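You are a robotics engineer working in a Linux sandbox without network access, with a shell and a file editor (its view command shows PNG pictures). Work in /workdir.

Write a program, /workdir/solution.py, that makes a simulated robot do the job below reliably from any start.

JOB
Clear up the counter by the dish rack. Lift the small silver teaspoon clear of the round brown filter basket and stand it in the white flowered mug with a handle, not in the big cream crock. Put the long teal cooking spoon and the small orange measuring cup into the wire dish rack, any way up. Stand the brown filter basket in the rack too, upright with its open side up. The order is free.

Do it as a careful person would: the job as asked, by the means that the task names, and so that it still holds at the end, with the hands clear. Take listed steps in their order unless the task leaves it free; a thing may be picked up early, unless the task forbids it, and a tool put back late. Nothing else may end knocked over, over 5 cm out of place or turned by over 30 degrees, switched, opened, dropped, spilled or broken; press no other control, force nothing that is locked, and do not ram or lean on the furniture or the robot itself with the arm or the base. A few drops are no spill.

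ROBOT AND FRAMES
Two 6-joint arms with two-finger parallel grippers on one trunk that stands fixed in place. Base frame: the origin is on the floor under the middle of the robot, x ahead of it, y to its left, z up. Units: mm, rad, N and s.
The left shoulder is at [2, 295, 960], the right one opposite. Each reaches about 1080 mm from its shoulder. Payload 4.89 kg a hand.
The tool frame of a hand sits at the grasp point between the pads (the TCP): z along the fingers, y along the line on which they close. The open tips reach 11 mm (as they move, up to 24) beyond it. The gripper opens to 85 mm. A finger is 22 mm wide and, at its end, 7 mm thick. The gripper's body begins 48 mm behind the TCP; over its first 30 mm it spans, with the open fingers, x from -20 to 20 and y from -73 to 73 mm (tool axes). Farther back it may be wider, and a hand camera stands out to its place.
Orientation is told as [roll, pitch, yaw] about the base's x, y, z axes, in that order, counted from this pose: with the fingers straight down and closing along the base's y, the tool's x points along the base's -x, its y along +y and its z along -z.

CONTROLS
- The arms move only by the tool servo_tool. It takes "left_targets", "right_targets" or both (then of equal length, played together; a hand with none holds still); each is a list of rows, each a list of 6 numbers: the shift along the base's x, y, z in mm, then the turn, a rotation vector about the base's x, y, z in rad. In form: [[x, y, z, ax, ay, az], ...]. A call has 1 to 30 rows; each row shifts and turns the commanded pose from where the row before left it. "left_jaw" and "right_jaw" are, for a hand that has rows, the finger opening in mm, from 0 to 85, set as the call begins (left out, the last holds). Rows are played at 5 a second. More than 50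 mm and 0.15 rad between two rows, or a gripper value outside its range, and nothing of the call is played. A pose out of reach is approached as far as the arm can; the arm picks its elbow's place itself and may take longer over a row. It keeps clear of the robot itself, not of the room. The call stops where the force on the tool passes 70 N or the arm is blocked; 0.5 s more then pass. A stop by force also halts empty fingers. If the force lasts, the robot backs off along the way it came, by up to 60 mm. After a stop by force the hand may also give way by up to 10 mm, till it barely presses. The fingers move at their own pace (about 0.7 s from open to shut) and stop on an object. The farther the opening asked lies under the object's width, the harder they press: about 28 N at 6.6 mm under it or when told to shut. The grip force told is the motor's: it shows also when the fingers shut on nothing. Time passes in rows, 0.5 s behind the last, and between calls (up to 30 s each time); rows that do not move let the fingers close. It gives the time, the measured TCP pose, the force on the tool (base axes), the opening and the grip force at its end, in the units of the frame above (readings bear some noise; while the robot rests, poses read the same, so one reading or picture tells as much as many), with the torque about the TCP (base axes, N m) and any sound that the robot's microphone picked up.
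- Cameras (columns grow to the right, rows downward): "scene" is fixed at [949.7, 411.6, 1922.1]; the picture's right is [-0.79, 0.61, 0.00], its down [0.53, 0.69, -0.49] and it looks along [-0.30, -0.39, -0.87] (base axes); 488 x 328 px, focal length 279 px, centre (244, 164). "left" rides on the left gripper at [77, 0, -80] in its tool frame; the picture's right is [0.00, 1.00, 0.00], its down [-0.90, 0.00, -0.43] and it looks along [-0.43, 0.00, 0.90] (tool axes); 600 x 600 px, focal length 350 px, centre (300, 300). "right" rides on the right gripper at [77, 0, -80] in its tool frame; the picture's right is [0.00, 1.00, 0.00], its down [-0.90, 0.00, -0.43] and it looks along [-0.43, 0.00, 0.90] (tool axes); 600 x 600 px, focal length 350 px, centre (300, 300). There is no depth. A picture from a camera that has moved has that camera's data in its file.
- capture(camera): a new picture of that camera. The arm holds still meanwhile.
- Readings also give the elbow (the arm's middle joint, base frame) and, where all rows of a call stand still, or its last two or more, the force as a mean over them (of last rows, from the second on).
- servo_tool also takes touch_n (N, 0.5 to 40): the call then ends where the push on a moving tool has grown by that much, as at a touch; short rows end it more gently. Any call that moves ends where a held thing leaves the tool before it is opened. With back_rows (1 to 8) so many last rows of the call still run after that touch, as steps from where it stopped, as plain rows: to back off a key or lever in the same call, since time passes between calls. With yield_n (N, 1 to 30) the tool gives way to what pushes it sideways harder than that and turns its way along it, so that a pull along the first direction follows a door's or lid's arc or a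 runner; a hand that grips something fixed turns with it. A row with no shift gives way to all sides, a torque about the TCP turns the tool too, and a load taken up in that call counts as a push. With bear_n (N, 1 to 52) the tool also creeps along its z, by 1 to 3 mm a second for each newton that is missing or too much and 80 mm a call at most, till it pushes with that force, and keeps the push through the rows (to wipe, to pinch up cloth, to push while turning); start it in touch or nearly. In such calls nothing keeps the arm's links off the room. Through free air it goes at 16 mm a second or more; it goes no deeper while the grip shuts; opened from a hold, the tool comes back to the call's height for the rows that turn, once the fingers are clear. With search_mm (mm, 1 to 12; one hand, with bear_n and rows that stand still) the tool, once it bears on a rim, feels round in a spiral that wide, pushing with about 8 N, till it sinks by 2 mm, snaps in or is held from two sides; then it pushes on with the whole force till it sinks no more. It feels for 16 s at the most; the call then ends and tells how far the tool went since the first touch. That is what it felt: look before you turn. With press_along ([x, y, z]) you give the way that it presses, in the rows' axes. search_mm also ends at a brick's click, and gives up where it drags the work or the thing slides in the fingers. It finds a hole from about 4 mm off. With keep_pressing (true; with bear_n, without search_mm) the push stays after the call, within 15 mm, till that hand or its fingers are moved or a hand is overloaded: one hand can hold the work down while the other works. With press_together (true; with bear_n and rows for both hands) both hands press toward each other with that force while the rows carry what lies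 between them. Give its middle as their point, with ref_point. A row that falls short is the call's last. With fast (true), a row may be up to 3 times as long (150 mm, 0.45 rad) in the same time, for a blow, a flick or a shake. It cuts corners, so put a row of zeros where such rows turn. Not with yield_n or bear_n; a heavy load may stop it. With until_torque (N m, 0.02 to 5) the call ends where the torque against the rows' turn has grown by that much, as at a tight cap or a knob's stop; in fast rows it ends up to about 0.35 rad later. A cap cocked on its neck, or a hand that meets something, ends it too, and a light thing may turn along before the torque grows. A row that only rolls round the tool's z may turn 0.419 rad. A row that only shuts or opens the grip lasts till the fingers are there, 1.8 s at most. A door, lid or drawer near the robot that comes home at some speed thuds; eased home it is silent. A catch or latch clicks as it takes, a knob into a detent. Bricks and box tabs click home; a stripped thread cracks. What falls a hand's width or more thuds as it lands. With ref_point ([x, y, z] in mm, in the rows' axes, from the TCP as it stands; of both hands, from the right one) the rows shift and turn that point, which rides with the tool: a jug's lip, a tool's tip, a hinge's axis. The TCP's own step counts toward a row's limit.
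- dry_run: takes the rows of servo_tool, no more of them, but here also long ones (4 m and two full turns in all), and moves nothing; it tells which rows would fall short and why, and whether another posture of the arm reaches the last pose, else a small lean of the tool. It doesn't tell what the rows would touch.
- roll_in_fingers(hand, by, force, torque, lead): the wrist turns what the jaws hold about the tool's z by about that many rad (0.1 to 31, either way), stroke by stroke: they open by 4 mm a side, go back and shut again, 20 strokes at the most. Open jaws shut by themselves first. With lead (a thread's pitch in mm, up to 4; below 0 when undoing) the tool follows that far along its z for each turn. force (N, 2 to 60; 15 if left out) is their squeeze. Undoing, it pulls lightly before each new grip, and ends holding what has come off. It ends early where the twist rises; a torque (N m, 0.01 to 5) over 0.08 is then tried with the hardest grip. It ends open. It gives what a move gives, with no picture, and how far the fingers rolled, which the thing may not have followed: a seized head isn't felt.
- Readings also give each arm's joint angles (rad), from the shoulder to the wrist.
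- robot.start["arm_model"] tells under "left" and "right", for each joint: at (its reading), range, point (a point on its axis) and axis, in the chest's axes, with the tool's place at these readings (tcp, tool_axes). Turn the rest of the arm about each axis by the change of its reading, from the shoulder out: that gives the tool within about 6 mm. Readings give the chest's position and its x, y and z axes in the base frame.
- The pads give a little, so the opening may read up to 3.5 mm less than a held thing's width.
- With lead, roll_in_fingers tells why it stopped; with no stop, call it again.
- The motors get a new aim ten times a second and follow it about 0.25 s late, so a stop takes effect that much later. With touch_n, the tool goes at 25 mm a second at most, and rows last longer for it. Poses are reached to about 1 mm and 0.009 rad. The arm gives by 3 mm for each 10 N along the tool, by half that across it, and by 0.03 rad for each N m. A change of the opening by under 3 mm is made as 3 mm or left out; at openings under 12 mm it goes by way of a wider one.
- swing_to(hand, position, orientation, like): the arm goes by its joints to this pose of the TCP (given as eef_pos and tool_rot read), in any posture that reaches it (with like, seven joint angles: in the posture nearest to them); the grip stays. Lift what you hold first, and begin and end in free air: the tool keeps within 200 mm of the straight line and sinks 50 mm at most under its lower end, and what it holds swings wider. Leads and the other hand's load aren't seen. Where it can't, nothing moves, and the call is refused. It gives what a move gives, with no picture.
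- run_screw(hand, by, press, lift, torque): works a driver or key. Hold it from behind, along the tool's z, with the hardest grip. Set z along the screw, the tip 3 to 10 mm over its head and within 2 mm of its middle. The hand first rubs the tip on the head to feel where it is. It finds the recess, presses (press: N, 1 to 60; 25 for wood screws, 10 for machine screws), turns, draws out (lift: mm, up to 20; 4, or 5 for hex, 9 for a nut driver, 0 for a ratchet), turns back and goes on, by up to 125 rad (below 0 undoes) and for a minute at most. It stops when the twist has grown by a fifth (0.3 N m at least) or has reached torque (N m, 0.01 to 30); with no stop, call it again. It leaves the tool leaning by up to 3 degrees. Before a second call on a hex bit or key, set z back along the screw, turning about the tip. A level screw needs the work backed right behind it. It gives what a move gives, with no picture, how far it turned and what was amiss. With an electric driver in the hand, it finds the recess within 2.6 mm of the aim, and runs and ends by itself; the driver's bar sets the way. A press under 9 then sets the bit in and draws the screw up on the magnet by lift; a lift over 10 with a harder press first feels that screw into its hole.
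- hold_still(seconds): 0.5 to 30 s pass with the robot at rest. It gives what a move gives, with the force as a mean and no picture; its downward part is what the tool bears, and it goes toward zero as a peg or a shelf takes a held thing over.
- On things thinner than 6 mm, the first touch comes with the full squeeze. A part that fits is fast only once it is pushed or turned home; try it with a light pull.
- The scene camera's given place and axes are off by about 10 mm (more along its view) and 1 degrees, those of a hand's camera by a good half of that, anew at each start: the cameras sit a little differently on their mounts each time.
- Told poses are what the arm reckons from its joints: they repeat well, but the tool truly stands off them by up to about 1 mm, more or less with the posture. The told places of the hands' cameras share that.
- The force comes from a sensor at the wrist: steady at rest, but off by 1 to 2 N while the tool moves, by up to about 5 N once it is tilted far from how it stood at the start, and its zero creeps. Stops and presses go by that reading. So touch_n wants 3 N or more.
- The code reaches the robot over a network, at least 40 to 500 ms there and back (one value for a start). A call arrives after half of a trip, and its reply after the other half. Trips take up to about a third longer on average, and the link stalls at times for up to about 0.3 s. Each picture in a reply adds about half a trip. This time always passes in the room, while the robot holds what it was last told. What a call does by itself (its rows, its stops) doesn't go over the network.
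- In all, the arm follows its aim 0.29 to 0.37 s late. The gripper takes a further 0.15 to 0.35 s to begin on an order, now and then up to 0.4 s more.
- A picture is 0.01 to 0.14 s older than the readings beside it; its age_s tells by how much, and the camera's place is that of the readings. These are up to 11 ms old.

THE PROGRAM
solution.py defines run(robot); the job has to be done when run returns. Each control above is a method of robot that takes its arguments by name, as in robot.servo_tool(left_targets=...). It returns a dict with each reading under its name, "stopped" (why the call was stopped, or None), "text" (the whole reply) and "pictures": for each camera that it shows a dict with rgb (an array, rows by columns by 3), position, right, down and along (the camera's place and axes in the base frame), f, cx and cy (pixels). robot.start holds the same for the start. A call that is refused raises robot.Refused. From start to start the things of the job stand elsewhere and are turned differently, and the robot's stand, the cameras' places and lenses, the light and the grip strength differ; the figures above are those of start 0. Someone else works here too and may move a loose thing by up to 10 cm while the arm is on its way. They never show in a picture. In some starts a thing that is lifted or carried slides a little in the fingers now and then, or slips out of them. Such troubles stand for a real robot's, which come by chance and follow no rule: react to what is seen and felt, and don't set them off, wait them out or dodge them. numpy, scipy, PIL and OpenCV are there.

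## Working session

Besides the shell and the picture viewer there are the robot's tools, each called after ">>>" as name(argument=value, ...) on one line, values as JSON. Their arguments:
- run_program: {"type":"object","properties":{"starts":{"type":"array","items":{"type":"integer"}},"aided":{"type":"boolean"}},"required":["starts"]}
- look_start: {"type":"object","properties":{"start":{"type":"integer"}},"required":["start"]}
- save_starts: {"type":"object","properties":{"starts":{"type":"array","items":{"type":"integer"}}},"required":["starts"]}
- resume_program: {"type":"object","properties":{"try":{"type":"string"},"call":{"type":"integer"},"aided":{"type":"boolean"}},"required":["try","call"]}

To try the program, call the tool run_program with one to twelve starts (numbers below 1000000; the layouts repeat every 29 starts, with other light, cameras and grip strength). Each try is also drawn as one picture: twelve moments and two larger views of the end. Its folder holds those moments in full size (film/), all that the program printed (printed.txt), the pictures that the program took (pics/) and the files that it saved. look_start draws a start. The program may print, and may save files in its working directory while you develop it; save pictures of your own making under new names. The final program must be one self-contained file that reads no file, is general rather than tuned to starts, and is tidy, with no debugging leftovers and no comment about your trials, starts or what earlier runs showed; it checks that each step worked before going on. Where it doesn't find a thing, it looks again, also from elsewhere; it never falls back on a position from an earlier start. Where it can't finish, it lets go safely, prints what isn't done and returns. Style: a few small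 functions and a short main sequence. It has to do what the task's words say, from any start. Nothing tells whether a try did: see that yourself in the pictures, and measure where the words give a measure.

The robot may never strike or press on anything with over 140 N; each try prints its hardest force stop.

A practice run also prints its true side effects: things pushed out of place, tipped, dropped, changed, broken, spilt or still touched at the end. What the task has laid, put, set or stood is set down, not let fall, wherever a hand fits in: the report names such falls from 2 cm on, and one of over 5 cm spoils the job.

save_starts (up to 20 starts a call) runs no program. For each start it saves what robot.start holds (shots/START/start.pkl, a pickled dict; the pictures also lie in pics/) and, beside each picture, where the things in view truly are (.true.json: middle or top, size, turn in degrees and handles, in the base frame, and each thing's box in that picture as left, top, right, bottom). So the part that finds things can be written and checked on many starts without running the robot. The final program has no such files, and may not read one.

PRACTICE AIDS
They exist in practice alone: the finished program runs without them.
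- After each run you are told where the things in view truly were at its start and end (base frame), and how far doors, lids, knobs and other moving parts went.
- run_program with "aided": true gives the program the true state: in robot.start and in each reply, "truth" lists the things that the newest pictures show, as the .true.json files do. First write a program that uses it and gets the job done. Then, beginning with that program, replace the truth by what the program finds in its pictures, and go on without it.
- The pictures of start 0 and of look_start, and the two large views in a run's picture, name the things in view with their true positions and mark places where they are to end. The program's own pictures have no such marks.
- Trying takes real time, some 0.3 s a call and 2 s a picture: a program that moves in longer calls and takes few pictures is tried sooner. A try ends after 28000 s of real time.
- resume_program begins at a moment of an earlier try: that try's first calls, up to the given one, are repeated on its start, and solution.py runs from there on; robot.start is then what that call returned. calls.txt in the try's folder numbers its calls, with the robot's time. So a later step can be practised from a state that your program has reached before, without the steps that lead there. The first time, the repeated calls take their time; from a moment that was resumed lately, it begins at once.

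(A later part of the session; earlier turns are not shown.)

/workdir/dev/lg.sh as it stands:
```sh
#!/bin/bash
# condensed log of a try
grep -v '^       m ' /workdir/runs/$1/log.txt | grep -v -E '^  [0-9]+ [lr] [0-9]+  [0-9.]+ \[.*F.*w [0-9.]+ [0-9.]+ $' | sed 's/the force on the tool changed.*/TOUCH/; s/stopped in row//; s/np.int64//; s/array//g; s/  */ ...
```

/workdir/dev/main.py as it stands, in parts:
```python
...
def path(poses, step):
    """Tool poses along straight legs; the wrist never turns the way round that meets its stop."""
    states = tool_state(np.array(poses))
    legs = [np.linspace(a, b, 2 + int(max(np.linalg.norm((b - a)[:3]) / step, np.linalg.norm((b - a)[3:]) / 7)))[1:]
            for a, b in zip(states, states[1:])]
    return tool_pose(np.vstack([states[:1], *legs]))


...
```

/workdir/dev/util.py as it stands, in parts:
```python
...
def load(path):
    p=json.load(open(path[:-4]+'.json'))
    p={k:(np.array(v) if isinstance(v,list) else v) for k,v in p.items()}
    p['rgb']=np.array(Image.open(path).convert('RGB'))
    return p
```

View /workdir/runs/013_start0/film.png

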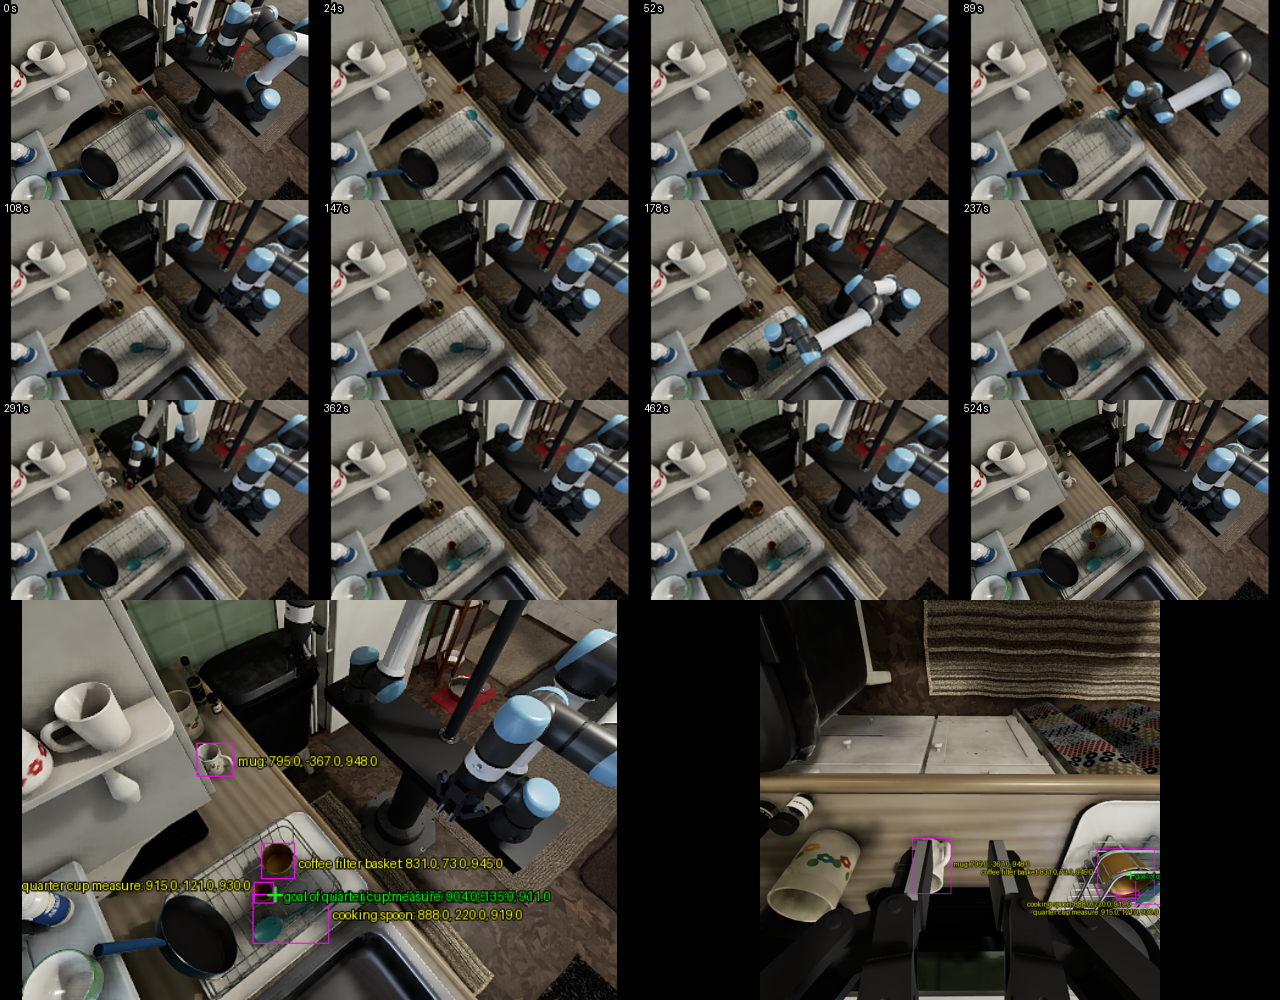

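```bash
cd /workdir && dev/lg.sh 013_start2 | awk '/plan_grasp .*teaspoon/{f=1} f' | grep -v -E '^ (dish rack|cooking spoon|measuring cup)'
```

```text
plan_grasp ('right', 'teaspoon', 24, ([856.7, -26.4, 978.8, -2.8, -12.4, 90.1])) t 6.2
 97 r 1 {'right_jaw': 26} 282.2 [ 480.3 -310.2 1229.8 0.1 -9.8 -0.1] F [0.4, -0.4, -0.1] w 26.4 0.0 
 99 r 8 {'touch_n': 7} 290.2 [ 847.4 -24. 1023. -2.6 -12.5 90.1] F [1.0, -0.1, 0.6] w 26.4 0.1 
saved close 6
look_closely (([ 0.9, -0.4, -1.1]), ' true [860.0, -91.0, 969.0] yaw 180.0 tilt 0') t 0.2
 101 r 23 {'touch_n': 4} 296.8 [857. -26.4 978.8 -2.6 -12.4 90.1] F [0.6, -0.1, -0.2] w 26.4 0.0 
 103 r 1 {'right_jaw': 0} 299.7 [857.1 -26.2 978.3 -3.1 -12.6 90.1] F [0.8, -0.2, -0.1] w 14.4 30.3 
pick_up [-0.3 -0.6 0.6] t 0.3
plan_place [ 779.9 -293.1 1035.3 -6.9 -69.7 -3.6] t 3.3
saved overmug 7
check_over_mug (([ 763.3, -297.9, 947.5, -23.7, 0. , 180. ]), ([147.9, 8.8, 16.5, 14.4, -1.6, 19.6]), ([130.4, -0.5, 17.6, -3.5, -0.6, 11.7]), ' true [770.0, -295.0, 1112
plan_place [ 775.9 -291.1 1054. -17.5 -74.2 -4.7] t 3.4
 111 r 13 {'touch_n': 7} 330.6 [ 775.6 -291.5 1099.2 -17.5 -74.2 -4.9] F [2.6, 2.7, 0.3] w 14.4 30.9 
 112 r 29 {'touch_n': 4} 337.5 [ 776.2 -291.6 1041. -17.7 -74.2 -5. ] F [3.2, 1.7, 0.1] w 14.4 30.5 
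 113 r 1 {'right_jaw': 26} 339.1 [ 776.2 -291.6 1040.9 -17.7 -74.2 -5. ] F [3.1, 1.7, 0.4] w 25.6 0.0 
set_down t 0.1
survey #8 6 views
 mug [ 761.7 -295.3 947.5 -23.4 0. 180. ] 0.73 true [745.0, -289.0, 948.0] yaw 157.0 tilt 0
 filter basket [859.8 -89.5 933.8 -32.3 -0.9 180. ] 0.59 true [860.0, -90.0, 933.0] yaw 180.0 tilt 0
 teaspoon [ 851.8 -100.8 916.5 160.9 39.2 196.7] 0.48 true [782.0, -297.0, 968.0] yaw 88.0 tilt 72 t 16.4
plan_grasp ('right', 'teaspoon', 26, ([806.9, -85.8, 974.6, -10.6, -37.2, 87.9])) t 7.4
pick_up TROUBLE there is no free way
survey #9 6 views
 mug [ 761.6 -295.2 947.5 -23.2 0. 180. ] 0.73 true [745.0, -289.0, 948.0] yaw 157.0 tilt 0
 filter basket [859.9 -89.5 933.6 -33.9 -1. 180. ] 0.59 true [860.0, -90.0, 933.0] yaw 180.0 tilt 0
 teaspoon [ 851.6 -100.9 916.4 158.3 39.3 196.9] 0.49 true [782.0, -297.0, 968.0] yaw 88.0 tilt 72 t 16.0
plan_grasp ('right', 'teaspoon', 26, ([807.3, -85.1, 974.7, -5.8, -37.4, 86.1])) t 7.2
pick_up TROUBLE there is no free way
survey #10 6 views
 mug [ 761.7 -295.2 947.5 -23.4 0. 180. ] 0.73 true [745.0, -289.0, 948.0] yaw 157.0 tilt 0
 filter basket [860.2 -89.3 933.7 -33. -1.1 180. ] 0.59 true [860.0, -90.0, 933.0] yaw 180.0 tilt 0
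 teaspoon [ 737.6 -284.6 950.7 -191.6 13.9 169.1] 0.39 true [782.0, -297.0, 968.0] yaw 88.0 tilt 72 t 13.8
plan_grasp ('right', 'teaspoon', 1, ([ 721.7, -281.7, 1023.8, 0.7, -5.3, -22.2])) t 5.7
 159 r 1 {'right_jaw': 26} 492.6 [ 479.6 -309.8 1229.2 0. -10.1 -0. ] F [1.5, 0.3, -0.1] w 25.6 0.1 
 161 r 2 {'touch_n': 7} 497.3 [ 721.9 -281.5 1068.6 0.8 -5. -22.6] F [-0.1, 0.9, 1.1] w 25.6 0.0 
saved close 11
look_closely TROUBLE it is no longer where it was
pick_up TROUBLE it is no longer where it was
survey #12 6 views
 mug [ 761.9 -295.3 947.5 -23.2 0. 180. ] 0.73 true [745.0, -289.0, 948.0] yaw 157.0 tilt 0
 filter basket [860.1 -89.5 933.7 -34.1 -0.6 180. ] 0.59 true [860.0, -90.0, 933.0] yaw 180.0 tilt 0
 teaspoon [ 850.9 -100.7 917.1 158. 39. 196.4] 0.49 true [782.0, -297.0, 968.0] yaw 88.0 tilt 72 t 16.2
plan_grasp ('right', 'teaspoon', 25, ([807.1, -83.6, 975.5, -11.6, -36.5, 84.2])) t 6.8
 178 r 1 {'right_jaw': 26} 551.5 [ 480.3 -310.2 1229.9 -0.1 -10.2 0.1] F [0.7, 0.0, 0.3] w 25.6 0.1 
 180 r 10 {'touch_n': 7} 559.8 [ 780.6 -74.4 1010.7 -11.8 -36.6 84. ] F [1.6, 0.2, 0.7] w 25.6 0.0 
saved close 13
look_closely (([1.9, 3.4, 0.1]), ' true [782.0, -297.0, 968.0] yaw 88.0 tilt 72') t 0.2
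 182 r 23 {'touch_n': 4} 566.3 [808.3 -81.9 976.2 -11.5 -36.5 84.5] F [2.3, 1.0, 0.1] w 25.6 0.1 
 184 r 1 {'right_jaw': 0} 569.4 [808.2 -81.8 973.5 -11.5 -36.3 84.5] F [1.5, -0.1, 0.1] w 4.8 28.9 
pick_up [-2.5 -1.1 -2.3] t 0.3
plan_place [ 766.8 -292.7 1047.7 -0. 0. -5. ] t 3.6
saved overmug 14
check_over_mug (([ 763.7, -298.2, 947.5, -23.3, 0. , 180. ]), ([ 5.3, -3. , 139.6, -1.5, -2.5, 5.8]), ([ 5.3, -3. , 139.6, -1.5, -2.5, 5.8]), ' true [782.0, -297.0, 968.0
plan_place [ 768.2 -293.1 1047.7 -0. -0. 3.1] t 3.8
 192 r 13 {'touch_n': 7} 601.9 [ 768.3 -292.8 1092.1 0.1 -0.2 3. ] F [0.1, 0.7, -0.8] w 4.8 29.0 
 193 r 29 {'touch_n': 4} 604.2 [ 768.3 -292.7 1085.5 0.1 -0.2 3. ] F [0.7, 0.7, -0.4] w 4.8 28.3 7 (right hand): TOUCH
set_down TROUBLE something is in the way
set_down TROUBLE the arm fell short
 196 r 30 {'touch_n': 4} 613.2 [ 795.2 -84.4 1142.4 -12.9 -34.9 81.8] F [-11.2, -3.2, -5.0] w 14.4 31.0 7 (right hand): TOUCH
 197 r 1 {'right_jaw': 26} 615.4 [ 795.7 -84.1 1141.8 -13.1 -35.1 81.8] F [1.7, 0.1, -0.4] w 26.0 0.0 heard: thud
put_back t 0.1
survey #15 6 views
 mug [ 761.5 -295.2 947.5 -23.5 0. 180. ] 0.74 true [745.0, -289.0, 948.0] yaw 157.0 tilt 0
 filter basket [802.4 -73.9 932.9 -35.7 -1.6 180. ] 0.59 true [803.0, -74.0, 933.0] yaw 111.0 tilt 0
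 teaspoon [ 738.5 -283.2 949. -189.8 13.8 166.1] 0.39 true [781.0, -296.0, 967.0] yaw 99.0 tilt 69 t 14.0
plan_grasp ('right', 'filter basket', 55, ([785.3, -30.9, 964.3, 9.2, -27.3, 21.4])) t 7.3
 214 r 1 {'right_jaw': 30} 670.9 [ 479.8 -310. 1229.5 0.2 -9.9 0. ] F [1.0, 0.5, -0.3] w 30.0 0.0 
 216 r 8 {'touch_n': 7} 678.5 [ 785.4 -31.5 1010.2 9.2 -27. 21.5] F [0.0, 0.9, -0.4] w 30.0 0.2 
saved close 16
look_closely (([ 0.3, -0.2, -0.4]), ' true [803.0, -74.0, 933.0] yaw 111.0 tilt 0') t 0.3
 218 r 23 {'touch_n': 4} 685.1 [785.9 -31.3 964.3 9.3 -27.5 21.5] F [-0.1, 0.9, 0.9] w 30.0 0.1 
 220 r 1 {'right_jaw': 0} 688.3 [785.8 -31.3 963.9 9.1 -27.5 21.7] F [0.9, 1.0, 1.1] w 6.8 30.4 
pick_up [-0.2 0.1 -1. ] t 0.4
plan_place [815. 169.7 976. 4.8 -27.6 10.4] t 2.9
 223 r 15 {'touch_n': 7} 703.7 [ 815.5 170.2 1020.2 4.6 -27.5 10.2] F [0.7, 1.8, -1.5] w 6.4 30.3 
 224 r 29 {'touch_n': 4} 709.5 [814.6 170.7 979.9 4.5 -27.7 10.8] F [1.4, 0.5, 0.5] w 6.4 30.3 24 (right hand): TOUCH
 225 r 1 {'right_jaw': 30} 711.3 [814.5 170.1 980.5 5. -27.6 10.7] F [0.9, 1.1, 0.1] w 30.0 0.0 
set_down t 0.1
survey #17 6 views
 mug [ 761.4 -295.3 947.5 -23.4 0. 180. ] 0.74 true [745.0, -289.0, 948.0] yaw 157.0 tilt 0
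 filter basket [827. 128.5 944.8 -96.9 -0.4 180. ] 0.47 true [827.0, 129.0, 945.0] yaw 104.0 tilt 0
 teaspoon [ 739.6 -284. 947.3 166.3 14.8 170. ] 0.38 true [781.0, -296.0, 967.0] yaw 99.0 tilt 69 t 15.1
```

```bash
cd /workdir && dev/lg.sh 013_start9 | awk '/plan_grasp .*teaspoon/{f=1} f' | grep -v -E '^ (dish rack|cooking spoon|measuring cup)'
```

```text
plan_grasp ('right', 'teaspoon', 36, ([ 907.3, -128.4, 979.4, -2.1, -12.6, 89.7])) t 6.3
 97 r 1 {'right_jaw': 26} 285.4 [ 480.1 -310.6 1230.2 0. -9.8 0.1] F [0.7, 0.4, 0.3] w 26.0 0.1 
 99 r 8 {'touch_n': 7} 293.4 [ 897.1 -126.5 1023.6 -2. -13. 89.4] F [0.2, 0.6, 0.4] w 26.0 0.1 
saved close 6
look_closely (([ 0.7, -0.3, -0.8]), ' true [910.0, -191.0, 969.0] yaw 180.0 tilt 0') t 0.2
 101 r 23 {'touch_n': 4} 299.8 [ 908.3 -129.1 980.1 -2.2 -12.6 89.7] F [0.0, 1.1, 0.5] w 26.0 0.1 
 103 r 1 {'right_jaw': 0} 302.6 [ 908.3 -129.3 978.9 -2.2 -12.6 89.7] F [0.0, 0.6, 0.5] w 14.4 42.5 
pick_up [-0.7 0.3 -0.6] t 0.3
plan_place [ 915.9 -429.5 1033.7 -14.4 -70.4 -8.1] t 3.3
saved overmug 7
check_over_mug (([ 898.1, -436.5, 947.5, -72. , 0. , 180. ]), ([129.4, 0.2, 13.4, -4.6, 0.1, 11.2]), ([129.4, 0.2, 13.4, -4.6, 0.1, 11.2]), ' true [798.0, -432.0, 1114.0]
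plan_place [ 915.9 -433.2 1033.7 -8.5 -71.4 -3.3] t 3.4
 111 r 14 {'touch_n': 7} 334.3 [ 915.7 -433.3 1077.8 -8.4 -71.2 -3.5] F [-0.6, 3.3, -0.1] w 14.4 43.2 
 112 r 29 {'touch_n': 4} 340.6 [ 915.7 -433.1 1031.4 -8.5 -71.6 -3.3] F [-0.6, 2.8, 0.8] w 14.4 42.8 28 (right hand): TOUCH
 113 r 1 {'right_jaw': 26} 342.2 [ 915.7 -433.2 1031.3 -8.6 -71.6 -3.4] F [-1.0, 2.6, 0.1] w 26.5 0.1 
set_down t 0.1
survey #8 6 views
 mug [ 897.4 -431.5 947.5 -71.3 0. 180. ] 0.53 true [890.0, -414.0, 948.0] yaw 107.0 tilt 0
 filter basket [ 909.6 -191.1 934.1 -34. -1.7 180. ] 0.61 true [910.0, -190.0, 933.0] yaw 180.0 tilt 0
 teaspoon [ 872.8 -414.7 981. 179.3 31.2 169.6] 0.38 true [914.0, -436.0, 966.0] yaw 87.0 tilt 67 t 14.4
plan_grasp ('right', 'filter basket', 52, ([ 888.6, -149.8, 965.4, 7.8, -18.8, 26.6])) t 7.4
 131 r 1 {'right_jaw': 30} 403.1 [ 479.3 -310.5 1229. -0.2 -10. -0.2] F [0.1, 0.6, 0.4] w 30.4 0.1 
 133 r 10 {'touch_n': 7} 411.1 [ 888.5 -150.3 1011.2 7.9 -19. 26.6] F [-0.5, 1.4, 0.7] w 30.4 0.1 
saved close 9
look_closely (([ 0.1, 0.7, -0.1]), ' true [910.0, -190.0, 933.0] yaw 180.0 tilt 0') t 0.3
 135 r 23 {'touch_n': 4} 417.5 [ 888.3 -148.5 966.8 7.6 -18.6 26.7] F [-0.7, 1.2, 0.5] w 30.4 0.0 
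 137 r 1 {'right_jaw': 0} 420.6 [ 889.3 -148.6 967.6 7.1 -18.9 26.9] F [0.7, 0.5, 2.5] w 6.0 41.7 
pick_up [-0.2 -0.8 1.2] t 0.4
plan_place [856.1 65.1 978.2 7.1 -18. 23.5] t 2.6
 140 r 15 {'touch_n': 7} 435.0 [ 855.9 65.9 1023.4 7.5 -17.8 23.6] F [-0.6, 0.8, -0.2] w 5.6 40.9 
 141 r 29 {'touch_n': 4} 440.7 [855.2 65.9 982. 6.6 -18.3 23.8] F [-0.2, 1.2, 0.7] w 5.6 41.2 24 (right hand): TOUCH
 142 r 1 {'right_jaw': 30} 442.3 [855.3 65.7 982.2 6.9 -18. 23.7] F [-0.4, 0.7, 1.0] w 30.0 0.0 
set_down t 0.1
survey #10 6 views
 teaspoon [ 889.6 -416.2 955.3 -154.6 39.3 165.1] 0.40 true [914.0, -436.0, 966.0] yaw 87.0 tilt 67
 mug [ 897.5 -431.3 947.5 -71.1 0. 180. ] 0.54 true [890.0, -414.0, 948.0] yaw 107.0 tilt 0
 filter basket [ 877.5 25.2 945.5 -108.5 -1.5 180. ] 0.49 true [877.0, 28.0, 945.0] yaw -178.0 tilt 0 t 14.5
plan_grasp ('right', 'teaspoon', 26, ([ 847. , -437.6, 1013.1, 22.7, -34. , -76.3])) t 6.4
 159 r 1 {'right_jaw': 26} 498.4 [ 479.6 -310. 1229. -0. -10. -0.3] F [0.2, 0.6, 0.6] w 26.0 0.0 
 161 r 6 {'touch_n': 7} 504.9 [ 822.3 -454.7 1047.7 23. -34.3 -76.2] F [-1.5, 1.9, 0.4] w 26.0 0.1 
saved close 11
look_closely (([ 4.1, -3.9, -2. ]), ' true [914.0, -436.0, 966.0] yaw 87.0 tilt 67') t 0.2
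 163 r 24 {'touch_n': 4} 511.4 [ 850.8 -439.6 1011.5 22.7 -33.8 -76.2] F [-1.5, 1.5, 0.6] w 26.0 0.0 
 165 r 1 {'right_jaw': 0} 515.5 [ 850.9 -439.6 1009.3 22.5 -33.6 -76.3] F [-1.1, 0.9, 0.6] w 5.2 40.6 
pick_up [-1.8 1.4 -2.5] t 0.3
plan_place [ 870.4 -433.2 1042.1 2.5 -8.8 -31.5] t 3.1
saved overmug 12
check_over_mug TROUBLE the mug is no longer where it was
 173 r 13 {'touch_n': 7} 543.5 [ 847.3 -434.8 1055.2 22.5 -33.5 -76.2] F [-0.9, 2.0, -3.8] w 4.8 40.1 
 174 r 29 {'touch_n': 4} 549.5 [ 847.1 -435.1 1009.7 22.5 -33.5 -76.2] F [-1.1, 0.7, -1.8] w 4.8 39.9 26 (right hand): TOUCH
 175 r 1 {'right_jaw': 26} 551.1 [ 847.1 -435.1 1009.8 22.5 -33.5 -76.2] F [-1.1, 1.2, 0.5] w 26.0 0.1 
set_down t 0.1
put_back t 0.1
survey #13 6 views
 filter basket [ 877.4 25. 945.1 -101.7 -1.1 180. ] 0.48 true [877.0, 28.0, 945.0] yaw -178.0 tilt 0
 mug [ 914. -430.2 947.5 -79.1 0. 180. ] 0.53 true [909.0, -412.0, 948.0] yaw 99.0 tilt 0
 teaspoon [ 826.4 21.7 966.7 -155.6 34.8 160. ] 0.43 true [919.0, -431.0, 960.0] yaw 93.0 tilt 57 t 15.3
plan_grasp ('left', 'teaspoon', 7514, ([ 788.7, 13.5, 1027.1, -35. , -26.4, -102.3])) t 5.5
plan_grasp ('right', 'teaspoon', 48, ([ 787.4, 5.8, 1028.6, 5.5, -31.7, -91.6])) t 5.9
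pick_up TROUBLE there is no free way
survey #14 6 views
 filter basket [ 877.6 25.4 945.6 -156. -0.2 180. ] 0.49 true [877.0, 28.0, 945.0] yaw -178.0 tilt 0
 mug [ 913.8 -430.2 947.5 -79.1 0. 180. ] 0.54 true [909.0, -412.0, 948.0] yaw 99.0 tilt 0
 teaspoon [ 825.8 22.1 968.7 -156.9 35.1 160. ] 0.43 true [919.0, -431.0, 960.0] yaw 93.0 tilt 57 t 16.7
plan_grasp ('left', 'teaspoon', 7486, ([ 788.7, 14.4, 1029.6, -33.7, -19.6, -110.9])) t 5.9
plan_grasp ('right', 'teaspoon', 44, ([ 786.1, 6.6, 1030.3, 6.6, -32.2, -92.4])) t 6.0
pick_up TROUBLE there is no free way
survey #15 6 views
 filter basket [ 876.8 25.9 946.1 -164.9 -0.3 180. ] 0.48 true [877.0, 28.0, 945.0] yaw -178.0 tilt 0
 mug [ 913.6 -430.2 947.5 -79.2 0. 180. ] 0.53 true [909.0, -412.0, 948.0] yaw 99.0 tilt 0
 teaspoon [ 818.9 18.3 979.5 -174.4 33. 174.5] 0.43 true [919.0, -431.0, 960.0] yaw 93.0 tilt 57 t 15.8
plan_grasp ('left', 'teaspoon', 7398, ([ 779.1, 23.3, 1038.9, -47. , -32.5, -95.6])) t 5.7
plan_grasp ('right', 'teaspoon', 27, ([ 778.3, 14.5, 1042.5, 2.5, -32.8, 88. ])) t 6.2
 221 r 1 {'right_jaw': 26} 727.9 [ 480. -310.5 1230. 0.2 -10. -0.1] F [-0.1, 0.7, 0.7] w 26.0 0.0 
 223 r 3 {'touch_n': 7} 733.8 [ 754.2 12.3 1081.1 2.9 -33.1 88.2] F [-0.8, 2.0, 0.1] w 26.0 0.0 
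saved close 16
look_closely (([-0.9, 0.1, 1.7]), ' true [919.0, -431.0, 960.0] yaw 93.0 tilt 57') t 0.2
 225 r 22 {'touch_n': 4} 739.8 [ 778. 14.3 1046. 2.6 -32.7 88.4] F [-1.2, 1.7, 0.0] w 26.0 0.0 
 227 r 1 {'right_jaw': 0} 742.9 [ 777.9 14.5 1044.4 2.3 -32.7 87.8] F [-1.0, 2.0, 0.2] w 0.0 34.7 
 228 r 1 {'right_jaw': 26} 744.7 [ 777.9 14.5 1044.5 2.3 -32.7 87.8] F [-1.1, 2.0, 0.2] w 26.0 0.1 
pick_up TROUBLE the fingers did not get hold of it
survey #17 6 views
 filter basket [ 877.3 25.2 945.2 -143.4 -0.5 180. ] 0.50 true [877.0, 28.0, 945.0] yaw -178.0 tilt 0
 mug [ 913.7 -430.2 947.5 -79. 0. 180. ] 0.53 true [909.0, -412.0, 948.0] yaw 99.0 tilt 0
 teaspoon [ 823.1 12.5 972.6 -159.2 34.6 163.9] 0.41 true [919.0, -431.0, 960.0] yaw 93.0 tilt 57 t 17.1
```

```bash
cd /workdir && dev/lg.sh 013_start10 | awk '/plan_grasp .*teaspoon/{f=1} f' | grep -v -E '^ (dish rack|cooking spoon|measuring cup)' | head -48; echo ======; dev/lg.sh 013_start16 | awk '/plan_grasp .*teaspoon/{f=1} f' | grep -v -E '^ (dish rack|cooking spoon|measuring cup)' | head -62
```

```text
plan_grasp ('right', 'teaspoon', 25, ([859.9, -76.6, 978.5, -7.3, -9.8, 89.3])) t 7.0
 97 r 1 {'right_jaw': 26} 244.6 [ 480.5 -309.7 1230. -0.1 -9.8 0.2] F [0.0, 0.5, -0.3] w 26.4 0.0 
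 99 r 8 {'touch_n': 7} 252.0 [ 852.3 -71.3 1022.2 -7.5 -10.1 89.5] F [0.2, 0.9, 0.3] w 26.4 0.1 
saved close 6
look_closely (([-0.8, -0.5, 0.7]), ' true [860.0, -142.0, 969.0] yaw 180.0 tilt 0') t 0.2
 101 r 22 {'touch_n': 4} 257.6 [859.3 -77.7 980.7 -7.3 -9.7 89. ] F [0.3, 0.9, 0.0] w 26.4 0.1 
 103 r 1 {'right_jaw': 0} 259.9 [859.3 -77.7 979.8 -7.3 -9.7 89. ] F [-0.6, 0.9, -0.3] w 14.4 41.8 
pick_up [-0.4 0.2 -0.6] t 0.3
plan_place [ 768. -448.4 1034.9 -0.3 -66.3 1.7] t 3.2
saved overmug 7
check_over_mug (([ 751.9, -451.8, 947.5, -157.9, 0. , 180. ]), ([137.5, -23.4, 52.3, 18.4, 17. , 6.1]), ([128.6, -0.4, 25.8, -4.6, 0.2, 11.1]), ' true [759.0, -452.0, 111
plan_place [ 782.6 -462. 1050.7 10.2 -54.3 -4.3] t 2.8
 111 r 13 {'touch_n': 7} 288.1 [ 782.6 -461.9 1096. 10.2 -54.1 -4.4] F [0.2, -0.6, -0.8] w 14.4 41.4 
 112 r 29 {'touch_n': 4} 294.7 [ 783. -461.9 1037.8 10.1 -54.5 -4.1] F [0.4, 0.1, -0.3] w 14.4 42.2 
 113 r 1 {'right_jaw': 26} 296.1 [ 783. -461.9 1037.8 10.1 -54.5 -4.1] F [0.4, 0.5, -0.1] w 26.4 0.1 
set_down t 0.1
survey #8 6 views
 mug [ 750. -451.7 947.5 -158.8 0. 180. ] 0.67 true [766.0, -444.0, 948.0] yaw 22.0 tilt 0
 filter basket [ 861.8 -140. 933.3 156.5 1.3 180. ] 0.61 true [860.0, -140.0, 933.0] yaw 180.0 tilt 0
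 teaspoon [ 733.6 -447.6 942.1 166.1 20.1 182.1] 0.44 true [766.0, -453.0, 965.0] yaw 70.0 tilt 64 t 15.0
plan_grasp ('right', 'filter basket', 51, ([ 834.5, -102.8, 964.8, 9.1, -14.6, 36. ])) t 6.9
 131 r 1 {'right_jaw': 30} 349.9 [ 480. -310.2 1229.9 0.3 -9.9 0. ] F [0.4, 0.2, -1.0] w 30.4 0.0 
 133 r 10 {'touch_n': 7} 357.4 [ 834.1 -102.7 1010.5 9.1 -14.4 36.2] F [-0.1, 0.7, 0.3] w 30.4 0.1 
saved close 9
look_closely (([ 0.5, 0. , -0.4]), ' true [860.0, -140.0, 933.0] yaw 180.0 tilt 0') t 0.3
 135 r 23 {'touch_n': 4} 363.2 [ 834.3 -102.5 964.2 9.3 -15.1 36.3] F [0.2, 0.4, 0.4] w 30.4 0.0 
 137 r 1 {'right_jaw': 0} 365.5 [ 834.3 -102.6 963.8 9. -15.2 36.4] F [0.5, 0.3, 2.3] w 5.6 40.2 
pick_up [-0.7 -0.1 -1.6] t 0.4
plan_place [807.7 116.2 975.4 6.2 -15.7 23.5] t 2.5
 139 r 9 374.1 [ 752.1 116.6 1114. 6. -16.3 23.2] F [0.3, -0.6, -0.5] w 0.0 29.9 9 (right hand): the held thing left the tool; the comma
set_down TROUBLE it slipped out of the fingers
survey #10 6 views
 teaspoon [ 733.4 -447.6 942.1 167.5 19.9 181. ] 0.43 true [766.0, -453.0, 965.0] yaw 70.0 tilt 64
 mug [ 750. -452.1 947.5 -158.6 0. 180. ] 0.67 true [766.0, -444.0, 948.0] yaw 22.0 tilt 0
 filter basket [ 816.4 94.2 949.1 -156.1 101.8 180. ] 0.46 true [815.0, 88.0, 957.0] yaw 125.0 tilt 85 t 15.3
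plan_grasp ('left', 'filter basket', 563, ([767.2, 114.2, 966.6, 44.6, -22.3, 19.4])) t 6.8
plan_grasp ('right', 'filter basket', 659, ([767.5, 112.5, 969. , 48.5, -23.4, 18. ])) t 6.5
survey #11 6 views
 teaspoon [ 732.5 -446.9 942.1 165.6 19.8 192.8] 0.42 true [766.0, -453.0, 965.0] yaw 70.0 tilt 64
 mug [ 750.1 -451.9 947.5 -158.7 0. 180. ] 0.67 true [766.0, -444.0, 948.0] yaw 22.0 tilt 0
 filter basket [ 821.5 87.5 954.9 -160.3 98.8 180. ] 0.45 true [815.0, 88.0, 957.0] yaw 125.0 tilt 85 t 13.2
plan_grasp ('left', 'filter basket', 532, ([776.7, 101.2, 985.4, 58.6, -15.2, 11.9])) t 5.6
plan_grasp ('right', 'filter basket', 668, ([776.6, 101.3, 985.3, 58.9, -19.6, 10. ])) t 5.6
survey #12 6 views
 teaspoon [ 733.7 -446.7 942.1 171.2 20. 176.3] 0.43 true [766.0, -453.0, 965.0] yaw 70.0 tilt 64
 mug [ 750.2 -451.8 947.5 -158.8 0. 180. ] 0.66 true [766.0, -444.0, 948.0] yaw 22.0 tilt 0
 filter basket [ 816.7 94.7 949.1 -156.4 102.2 180. ] 0.46 true [815.0, 88.0, 957.0] yaw 125.0 tilt 85 t 13.4
plan_grasp ('left', 'filter basket', 575, ([767.5, 115.3, 965.8, 43.7, -22.8, 19.4])) t 6.4
======
plan_grasp ('right', 'teaspoon', 25, ([ 807.3, -129.8, 978.7, -7.1, -7.6, 89.5])) t 6.9
 97 r 1 {'right_jaw': 26} 235.0 [ 479.7 -310.3 1230.1 0.1 -10.1 0. ] F [-0.8, -0.7, 0.3] w 25.5 0.0 
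 99 r 8 {'touch_n': 7} 242.0 [ 800.2 -124.7 1023.1 -7.3 -7.8 89.6] F [-0.2, 0.3, 0.8] w 25.5 0.1 
saved close 6
look_closely (([ 2.4, -0.5, -1.9]), ' true [810.0, -191.0, 969.0] yaw 180.0 tilt 0') t 0.2
 101 r 24 {'touch_n': 4} 247.8 [ 810. -129.6 976.8 -6.7 -7.4 89.5] F [-1.2, -0.3, 1.2] w 25.5 0.0 
 103 r 1 {'right_jaw': 0} 250.2 [ 810.1 -129.5 976.1 -6.7 -7.4 89.5] F [-1.1, -0.5, 1.3] w 14.4 41.3 
pick_up [-1.7 0.3 0.9] t 0.3
plan_place [ 647.9 -419.6 1036.6 -12.5 -67.2 -11.7] t 3.2
saved overmug 7
check_over_mug (([ 628.1, -417.5, 947.5, -24.4, 0. , 180. ]), ([130.5, 0.1, 23. , -2.9, 0.1, 10. ]), ([130.5, 0.1, 23. , -2.9, 0.1, 10. ]), ' true [639.0, -416.0, 1117.0]
plan_place [ 649.4 -417.6 1036.3 -9.7 -67. -6.5] t 2.9
 111 r 13 {'touch_n': 7} 277.1 [ 649. -417.5 1081.2 -9.7 -67.1 -6.6] F [-2.1, -3.4, 2.2] w 14.4 40.3 
 112 r 29 {'touch_n': 4} 283.1 [ 649.1 -417.3 1032.3 -9.7 -67.1 -6.6] F [-2.6, -2.4, 2.8] w 14.4 40.8 27 (right hand): TOUCH
 113 r 1 {'right_jaw': 26} 284.4 [ 649. -417.3 1032.3 -9.8 -67. -6.6] F [-2.9, -2.5, 2.9] w 26.2 0.0 
set_down t 0.1
survey #8 6 views
 mug [ 627.3 -417.1 947.5 180.5 0. 180. ] 0.58 true [645.0, -423.0, 948.0] yaw -26.0 tilt 0
 filter basket [ 809. -193. 933.1 -202.8 1.6 180. ] 0.61 true [810.0, -190.0, 933.0] yaw 180.0 tilt 0
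 teaspoon [ 799.5 -200.4 918.3 166.5 38.9 191.4] 0.45 true [645.0, -419.0, 967.0] yaw 54.0 tilt 71 t 16.2
plan_grasp ('right', 'teaspoon', 27, ([ 753.6, -190. , 976.7, -6. , -38.1, 87. ])) t 7.1
 131 r 1 {'right_jaw': 26} 338.1 [ 479.4 -309.9 1229.8 -0.1 -10.1 0.2] F [-0.4, -0.9, 0.5] w 26.2 0.0 
 133 r 10 {'touch_n': 7} 345.7 [ 726.4 -185.5 1011.7 -5.9 -37.9 86.7] F [-1.3, -1.5, 1.9] w 26.2 0.0 
saved close 9
look_closely (([2. , 3.5, 0.7]), ' true [645.0, -419.0, 967.0] yaw 54.0 tilt 71') t 0.2
 135 r 23 {'touch_n': 4} 351.3 [ 756.3 -185.5 977.2 -5.7 -38.2 87.1] F [-1.0, -2.3, 1.7] w 26.2 0.1 
 137 r 1 {'right_jaw': 0} 353.6 [ 756.3 -185.6 975.5 -5.7 -38. 87.1] F [-1.3, -2.4, 1.6] w 5.3 38.4 
pick_up [-1.2 1.3 -2.5] t 0.3
plan_place [ 646. -410.2 1047.3 0.1 -0. -44.1] t 3.1
saved overmug 10
check_over_mug (([ 627.7, -417.7, 947.5, 148.3, 0. , 180. ]), ([-55.5, 6.9, 94.6, 33.2, -0.2, -5.6]), ([ 8.3, -1.5, 139.2, 1. , -1.2, 5.4]), ' true [645.0, -419.0, 967.0]
plan_place [ 634.6 -421.3 1018.5 31.3 -0. -83.2] t 3.3
 145 r 13 {'touch_n': 7} 384.3 [ 634.4 -421.6 1078.4 31.3 0.2 -83.4] F [-1.2, -1.8, 1.5] w 4.9 37.6 13 (right hand): TOUCH
set_down TROUBLE something is in the way
set_down TROUBLE there is no free way
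 147 r 30 {'touch_n': 4} 392.9 [ 635.5 -421.2 1099.6 31. -0.1 -83.1] F [-1.2, -1.1, -0.8] w 3.4 37.3 
 148 r 30 {'touch_n': 4} 394.6 [ 634.5 -421.1 1093.6 31. -0.1 -83.1] F [-1.0, -1.0, -1.0] w 3.4 37.0 6 (right hand): TOUCH
 149 r 1 {'right_jaw': 26} 395.8 [ 634.5 -421.1 1093.6 31. -0.1 -83.1] F [-1.1, -0.6, 0.5] w 25.8 0.0 
put_back t 0.1
 150 l 13 399.1 [ 479.7 310.3 1229.7 0. -10.1 -0. ] F [1.1, -0.5, -0.6] w 20.9 0.1 heard: thud, thud
survey #11 6 views
 mug [ 629. -416.8 947.5 -86.5 0. 180. ] 0.56 true [647.0, -423.0, 948.0] yaw -25.0 tilt 0
 filter basket [ 922.8 -343.5 934.1 180.5 135.2 180. ] 0.37 true [404.0, -9.0, 51.0] yaw -113.0 tilt 85
 teaspoon [ 589.7 -414.3 948.1 -171.4 -0.2 167.4] 0.56 true [635.0, -424.0, 961.0] yaw 56.0 tilt 58 t 14.8
plan_grasp ('right', 'teaspoon', 1, ([ 589.6, -414.3, 1023.1, -0.2, -1.8, -4. ])) t 5.7
 166 r 1 {'right_jaw': 26} 443.1 [ 480.5 -309.8 1230.2 0. -9.7 0.1] F [-0.1, -1.0, -0.7] w 25.8 0.1 
 168 r 2 {'touch_n': 7} 446.7 [ 590.1 -414.5 1068.4 -0.5 -1.8 -4.1] F [-0.5, 0.4, -0.2] w 25.8 0.0 
saved close 12
look_closely (([-0.3, -2.7, 6. ]), ' true [635.0, -424.0, 961.0] yaw 56.0 tilt 58') t 0.2
 170 r 20 {'touch_n': 4} 451.7 [ 590. -416. 1030.9 -0. -1.9 -3.6] F [-0.5, -0.6, 0.9] w 25.8 0.0 
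 172 r 1 {'right_jaw': 0} 453.9 [ 590. -416. 1028.7 -0. -1.9 -3.7] F [-0.5, -0.4, 0.9] w 0.0 32.8 
 173 r 1 {'right_jaw': 26} 455.2 [ 590. -416. 1028.7 -0. -1.9 -3.6] F [-0.4, -0.6, 0.8] w 25.8 0.1 
pick_up TROUBLE the fingers did not get hold of it
survey #13 6 views
 mug [ 628.8 -416.8 947.5 154.8 0. 180. ] 0.63 true [647.0, -423.0, 948.0] yaw -25.0 tilt 0
 filter basket [ 923. -332.9 933.8 180.3 135.2 180. ] 0.37 true [404.0, -9.0, 51.0] yaw -113.0 tilt 85
 teaspoon [ 588.2 -479.5 954.2 -191.7 6.2 191.8] 0.50 true [635.0, -424.0, 961.0] yaw 56.0 tilt 58 t 13.1
plan_grasp ('right', 'teaspoon', 2, ([ 579.6, -477.9, 1028.7, -1.3, -9.3, 0.1])) t 5.8
 190 r 1 {'right_jaw': 26} 497.8 [ 479.2 -310. 1230.4 0.2 -9.9 0.2] F [-0.5, -0.8, 0.6] w 25.8 0.1 
 192 r 2 {'touch_n': 7} 501.6 [ 580.2 -477.9 1073.9 -1.2 -9.3 -0.1] F [-0.6, -0.6, 1.1] w 25.8 0.1 
saved close 14
look_closely TROUBLE it is no longer where it was
```

```bash
cd /workdir && dev/lg.sh 013_start11 | grep -v -E '^ (dish rack|mug|measuring cup|filter)' | head -72;  grep -h -E "overmug|check_over_mug" runs/013_*/log.txt | cut -c1-330
```

```text
fit_mount (([-3.2, 1.9, 0.9, -0.6, 0.1, -0.2]), (1273)) t 2.2
find_rack [996.8 134.2 900. 0.1 0. 0. ] t 3.8
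fit_mount (([ 2.4, 6.3, -0.1, -0.1, 0. , 0.1]), (2790)) t 3.0
survey #1 6 views
 cooking spoon [745.9 97.6 914.4 93.7 90.2 184.1] 0.65 true [745.0, 97.0, 911.0] yaw -177.0 tilt 0
 teaspoon [ 911.2 -140.1 970.1 89.9 91.5 182.6] 0.40 true [910.0, -141.0, 969.0] yaw 180.0 tilt 0 t 13.4
plan_grasp ('left', 'cooking spoon', 107, ([742.4, 91.2, 929.5, -12.9, -15.1, -88. ])) t 2.8
 41 l 1 {'left_jaw': 21} 80.9 [ 480.4 310.6 1229.7 -0.3 -9.9 -0.1] F [0.0, -0.1, 0.3] w 21.2 0.1 
 43 l 15 {'touch_n': 7} 89.8 [730.5 101.3 971.2 -12.9 -15.1 -87.9] F [-0.2, -0.9, 0.6] w 21.2 0.0 
saved close 2
look_closely (([-0.3, 0.2, -3.1]), ' true [745.0, 97.0, 911.0] yaw -177.0 tilt 0') t 0.3
 45 l 24 {'touch_n': 4} 95.5 [741.3 92.4 934.3 -13. -15.2 -88.3] F [-0.7, -0.6, 1.0] w 21.2 0.2 23 (left hand): TOUCH
 47 l 1 {'left_jaw': 0} 97.8 [740.2 92.7 933.8 -13.1 -15.5 -88.2] F [-1.0, -0.3, 4.2] w 11.9 20.4 
 48 l 11 100.1 [ 742.2 90.8 1049. -13. -14.9 -88.2] F [0.5, -0.6, -0.1] w 0.0 16.5 9 (left hand): the held thing left the tool; the comman
pick_up TROUBLE it slipped out of the fingers
survey #3 6 views
 cooking spoon [750.1 118. 912.6 96.9 91. 195.6] 0.69 true [749.0, 117.0, 911.0] yaw -174.0 tilt 10
 teaspoon [ 910.4 -139.9 970.5 89.7 91.6 180.3] 0.41 true [910.0, -141.0, 969.0] yaw 180.0 tilt 0 t 13.7
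plan_grasp ('left', 'cooking spoon', 111, ([746.4, 111.6, 927.6, -13. , -18. , -85. ])) t 2.9
 65 l 1 {'left_jaw': 21} 145.5 [ 479.7 309.6 1230. 0. -9.7 0.1] F [0.3, -0.5, 0.5] w 20.9 0.0 
 67 l 15 {'touch_n': 7} 154.5 [732. 121.6 969.4 -13. -18.2 -85.3] F [-0.6, -0.7, 0.9] w 20.9 0.0 
saved close 4
look_closely (([-0.4, -0.1, -0.9]), ' true [749.0, 117.0, 911.0] yaw -174.0 tilt 10') t 0.3
 69 l 23 {'touch_n': 4} 159.8 [743.9 114.6 934.6 -13.2 -17.6 -84.7] F [-0.7, -0.3, 1.5] w 20.9 0.1 21 (left hand): TOUCH
 71 l 1 {'left_jaw': 0} 162.1 [744. 114.8 933.9 -13.2 -17.7 -84.7] F [-0.1, -0.6, 3.8] w 11.9 21.4 
 72 l 11 164.0 [ 737.1 111.2 1012.5 -13.1 -18.2 -85.3] F [-0.1, -0.6, 0.4] w 0.0 16.8 8 (left hand): the held thing left the tool; the comman
pick_up TROUBLE it slipped out of the fingers
survey #5 6 views
 cooking spoon [756.2 118.7 912.5 95. 91.1 194.9] 0.69 true [755.0, 118.0, 911.0] yaw -176.0 tilt 10
 teaspoon [ 911. -140. 969.8 90.1 91. 180.9] 0.40 true [910.0, -141.0, 969.0] yaw 180.0 tilt 0 t 13.3
plan_grasp ('left', 'cooking spoon', 115, ([751.3, 112.3, 927.2, -13. , -21.2, -87.3])) t 2.9
 89 l 1 {'left_jaw': 21} 208.3 [ 480.3 309.8 1229.7 0.1 -10.1 -0. ] F [0.2, -0.2, 0.1] w 20.9 0.0 
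 91 l 15 {'touch_n': 7} 217.3 [735.1 122.3 968.9 -12.9 -21.2 -87.2] F [-0.3, -0.4, 0.9] w 20.9 0.1 
saved close 6
look_closely (([-0.6, -0.2, -0.5]), ' true [755.0, 118.0, 911.0] yaw -176.0 tilt 10') t 0.3
 93 l 23 {'touch_n': 4} 222.6 [749.3 114.1 935.1 -12.8 -21. -87.2] F [-0.4, -0.6, 1.5] w 20.9 0.0 21 (left hand): TOUCH
 95 l 1 {'left_jaw': 0} 224.9 [749. 114.3 933.8 -13.2 -21.2 -87.1] F [-0.3, -0.2, 3.7] w 11.9 20.4 
pick_up [ 5.5 -3. 2.3] t 0.4
plan_place [952. 209. 930.2 32.5 -18.7 -11.2] t 0.7
 97 l 15 230.1 [ 789.6 140.1 1067.8 0.2 -20.6 -65.1] F [-0.2, -1.1, 1.0] w 0.0 16.8 5 (left hand): the held thing left the tool; the comman heard: thud
set_down TROUBLE it slipped out of the fingers
survey #7 6 views
 cooking spoon [760.6 148.1 913.4 85.6 89.9 192.8] 0.66 true [760.0, 148.0, 911.0] yaw 175.0 tilt 5
 teaspoon [ 910.2 -140.3 969.8 89.2 91.2 176.5] 0.40 true [910.0, -141.0, 969.0] yaw 180.0 tilt 0 t 13.1
plan_grasp ('left', 'cooking spoon', 121, ([753.6, 142.4, 927.5, -16. , -23.3, -97.5])) t 2.8
 113 l 1 {'left_jaw': 21} 272.5 [ 479.7 309.5 1229.5 -0. -10. -0.1] F [0.3, 0.0, 0.5] w 20.9 0.0 
 115 l 15 {'touch_n': 7} 281.9 [736. 155. 966.8 -16. -23.1 -98. ] F [0.0, -0.6, 1.1] w 20.9 0.2 
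saved close 8
look_closely (([-0.3, 0.9, -1.5]), ' true [760.0, 148.0, 911.0] yaw 175.0 tilt 5') t 0.3
 117 l 23 {'touch_n': 4} 287.3 [751.4 145. 935.5 -16.3 -23.7 -97.3] F [0.3, -0.8, 1.6] w 20.9 0.1 21 (left hand): TOUCH
 119 l 1 {'left_jaw': 0} 289.5 [751.2 145.1 934.3 -16.3 -23.8 -97.3] F [0.4, -0.5, 3.9] w 11.6 20.5 
 120 l 11 291.5 [ 744. 142.4 1015.4 -16. -22.8 -97.3] F [0.0, -0.7, 1.0] w 0.0 17.1 8 (left hand): the held thing left the tool; the comman
pick_up TROUBLE it slipped out of the fingers
survey #9 6 views
 cooking spoon [756.3 161. 912.8 90.1 91. 165.3] 0.65 true [756.0, 160.0, 911.0] yaw 180.0 tilt 10
 teaspoon [ 911.3 -140. 969.8 89.9 91.3 180.9] 0.40 true [910.0, -141.0, 969.0] yaw 180.0 tilt 0 t 12.8
plan_grasp ('left', 'cooking spoon', 113, ([750.6, 154.9, 927.4, -14.5, -21.2, -92.2])) t 2.8
 137 l 1 {'left_jaw': 21} 335.6 [ 480.3 309.4 1229.9 -0. -10. -0.2] F [0.3, 0.0, 0.1] w 20.9 0.0 
 139 l 15 {'touch_n': 7} 344.8 [734.2 165.6 968.2 -14.2 -21. -92.3] F [0.1, -0.2, 1.0] w 20.9 0.1 
saved close 10
look_closely (([ 0.7, 0. , -5.4]), ' true [756.0, 160.0, 911.0] yaw 180.0 tilt 10') t 0.3
 141 l 25 {'touch_n': 4} 350.0 [746.8 157.9 935.2 -14.6 -20.9 -92.1] F [0.6, -0.6, 1.6] w 20.9 0.1 20 (left hand): TOUCH
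 143 l 1 {'left_jaw': 0} 352.2 [746.6 158.1 934.3 -14.6 -21. -92.2] F [0.1, -0.4, 3.2] w 11.9 20.8 
pick_up [12.2 -1.7 3. ] t 0.4
plan_place [952.9 211.2 939.6 6.2 -13.6 -2.5] t 0.7
 146 l 13 {'touch_n': 7} 364.6 [953.6 210.9 984.4 6.2 -13.5 -2.4] F [0.5, 0.0, -0.2] w 11.9 20.9 
 147 l 29 {'touch_n': 4} 369.9 [953.7 210.5 943.7 6.2 -13.5 -2.4] F [-0.1, -0.5, 1.3] w 11.9 20.8 23 (left hand): TOUCH
 148 l 1 {'left_jaw': 21} 371.3 [953.7 210.5 943.7 6.2 -13.5 -2.4] F [0.1, -0.5, 0.5] w 20.9 0.0 
set_down t 0.1
survey #11 6 views
 cooking spoon [954.2 211.8 920. 178.3 88.8 195.5] 0.59 true [949.0, 212.0, 919.0] yaw -92.0 tilt 10
 teaspoon [ 910.5 -140.3 970.2 89.9 91. 179.6] 0.40 true [910.0, -141.0, 969.0] yaw 180.0 tilt 0 t 12.8
saved overmug 11
check_over_mug (array([ 806.6, -383.7,  947.5,  -45.4,    0. ,  180. ]), array([142.2,  -9.1,  43.1,  16.1,  10.1,   2.1]), array([128.9,  -0.3,  25.2,  -4.3,  -0.3,  10.6]), ' true [819.0, -382.0, 1115.0] yaw 99.0 tilt 73') t 1.4
saved overmug 7
check_over_mug (array([ 751.9, -451.8,  947.5, -157.9,    0. ,  180. ]), array([137.5, -23.4,  52.3,  18.4,  17. ,   6.1]), array([128.6,  -0.4,  25.8,  -4.6,   0.2,  11.1]), ' true [759.0, -452.0, 1111.0] yaw 100.0 tilt 73') t 1.3
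saved overmug 15
check_over_mug (array([ 790. , -421.1,  947.5,   20.4,    0. ,  180. ]), array([139.9, -23.6,  32.7,  11.7,   9.5,  12. ]), array([129.7,   0.5,   9.7,  -4.3,  -0.1,  10.1]), ' true [798.0, -418.0, 1112.0] yaw 91.0 tilt 73') t 1.4
saved overmug 7
check_over_mug (array([ 628.1, -417.5,  947.5,  -24.4,    0. ,  180. ]), array([130.5,   0.1,  23. ,  -2.9,   0.1,  10. ]), array([130.5,   0.1,  23. ,  -2.9,   0.1,  10. ]), ' true [639.0, -416.0, 1117.0] yaw 86.0 tilt 75') t 1.5
saved overmug 10
check_over_mug (array([ 627.7, -417.7,  947.5,  148.3,    0. ,  180. ]), array([-55.5,   6.9,  94.6,  33.2,  -0.2,  -5.6]), array([  8.3,  -1.5, 139.2,   1. ,  -1.2,   5.4]), ' true [645.0, -419.0, 967.0] yaw 54.0 tilt 71') t 1.4
saved overmug 7
check_over_mug (array([ 763.3, -297.9,  947.5,  -23.7,    0. ,  180. ]), array([147.9,   8.8,  16.5,  14.4,  -1.6,  19.6]), array([130.4,  -0.5,  17.6,  -3.5,  -0.6,  11.7]), ' true [770.0, -295.0, 1112.0] yaw 97.0 tilt 73') t 1.5
saved overmug 14
check_over_mug (array([ 763.7, -298.2,  947.5,  -23.3,    0. ,  180. ]), array([  5.3,  -3. , 139.6,  -1.5,  -2.5,   5.8]), array([  5.3,  -3. , 139.6,  -1.5,  -2.5,   5.8]), ' true [782.0, -297.0, 968.0] yaw 88.0 tilt 72') t 1.5
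saved overmug 7
check_over_mug (array([ 898.1, -436.5,  947.5,  -72. ,    0. ,  180. ]), array([129.4,   0.2,  13.4,  -4.6,   0.1,  11.2]), array([129.4,   0.2,  13.4,  -4.6,   0.1,  11.2]), ' true [798.0, -432.0, 1114.0] yaw 92.0 tilt 74') t 1.5
saved overmug 12
check_over_mug TROUBLE the mug is no longer where it was
```

```bash
cd /workdir && cat dev/sv.py && ls runs/013_start11 | head -40 && python3 - <<'E'
import sys,pickle,glob; sys.path.insert(0,'dev')
import cv2,numpy as np
ims=[]
for f in ['013_start11/close02','013_start11/close10','013_start9/close02','013_start0/close04']:
    sc,v,t=pickle.load(open(f'runs/{f}.pkl','rb'))
    im=cv2.imdecode(np.frombuffer(v[0][4],np.uint8),1)[:,:,::-1]; ims.append(im)
cv2.imwrite('/tmp/a.png',np.vstack([np.hstack(ims[:2]),np.hstack(ims[2:])]))
E
```

```text
"helpers for saved surveys"
import sys,pickle; sys.path.insert(0,'/workdir/dev')
import main; from main import *
np.set_printoptions(precision=1,suppress=True,linewidth=200)
def mkview(t):
    v=View.__new__(View); v.eye,v.axes,v.focal,v.centre,v.rgb=t; v.layers={}
    if isinstance(v.rgb,bytes): v.rgb=cv2.imdecode(np.frombuffer(v.rgb,np.uint8),1)
    return v
def surveys(d):
    return [(sc,[mkview(t) for t in vs]) for sc,vs in pickle.load(open(f'/workdir/runs/{d}/surveys.pkl','rb'))]
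def crop(v,p,r=70,k=3,things=()):
    c=v.pixels(np.float32(p)); im=cv2.resize(v.rgb,None,fx=k,fy=k,interpolation=cv2.INTER_CUBIC)
    for n,st in things:
        for q in v.pixels(carry(thing_pose(st),MODELS[n].outline[:,0])): cv2.circle(im,(int((q.real+.5)*k),int((q.imag+.5)*k)),1,(255,0,255),-1)
    return cv2.getRectSubPix(im,(2*r*k,2*r*k),(float(c.real*k),float(c.imag*k)))[::-1,::-1]
def save(name,ims,cols):
    h,w=ims[0].shape[:2]; ims=list(ims)+[np.zeros_like(ims[0])]*(-len(ims)%cols)
    cv2.imwrite(name,np.vstack([np.hstack(ims[i:i+cols]) for i in range(0,len(ims),cols)])[...,::-1])
calls.txt
close02.pkl
close04.pkl
close06.pkl
close08.pkl
close10.pkl
close12.pkl
close14.pkl
close17.pkl
film
film.png
log.txt
overmug15.pkl
pics
printed.txt
solution.py
survey01.pkl
survey03.pkl
survey05.pkl
survey07.pkl
survey09.pkl
survey11.pkl
survey13.pkl
survey16.pkl
survey18.pkl
```

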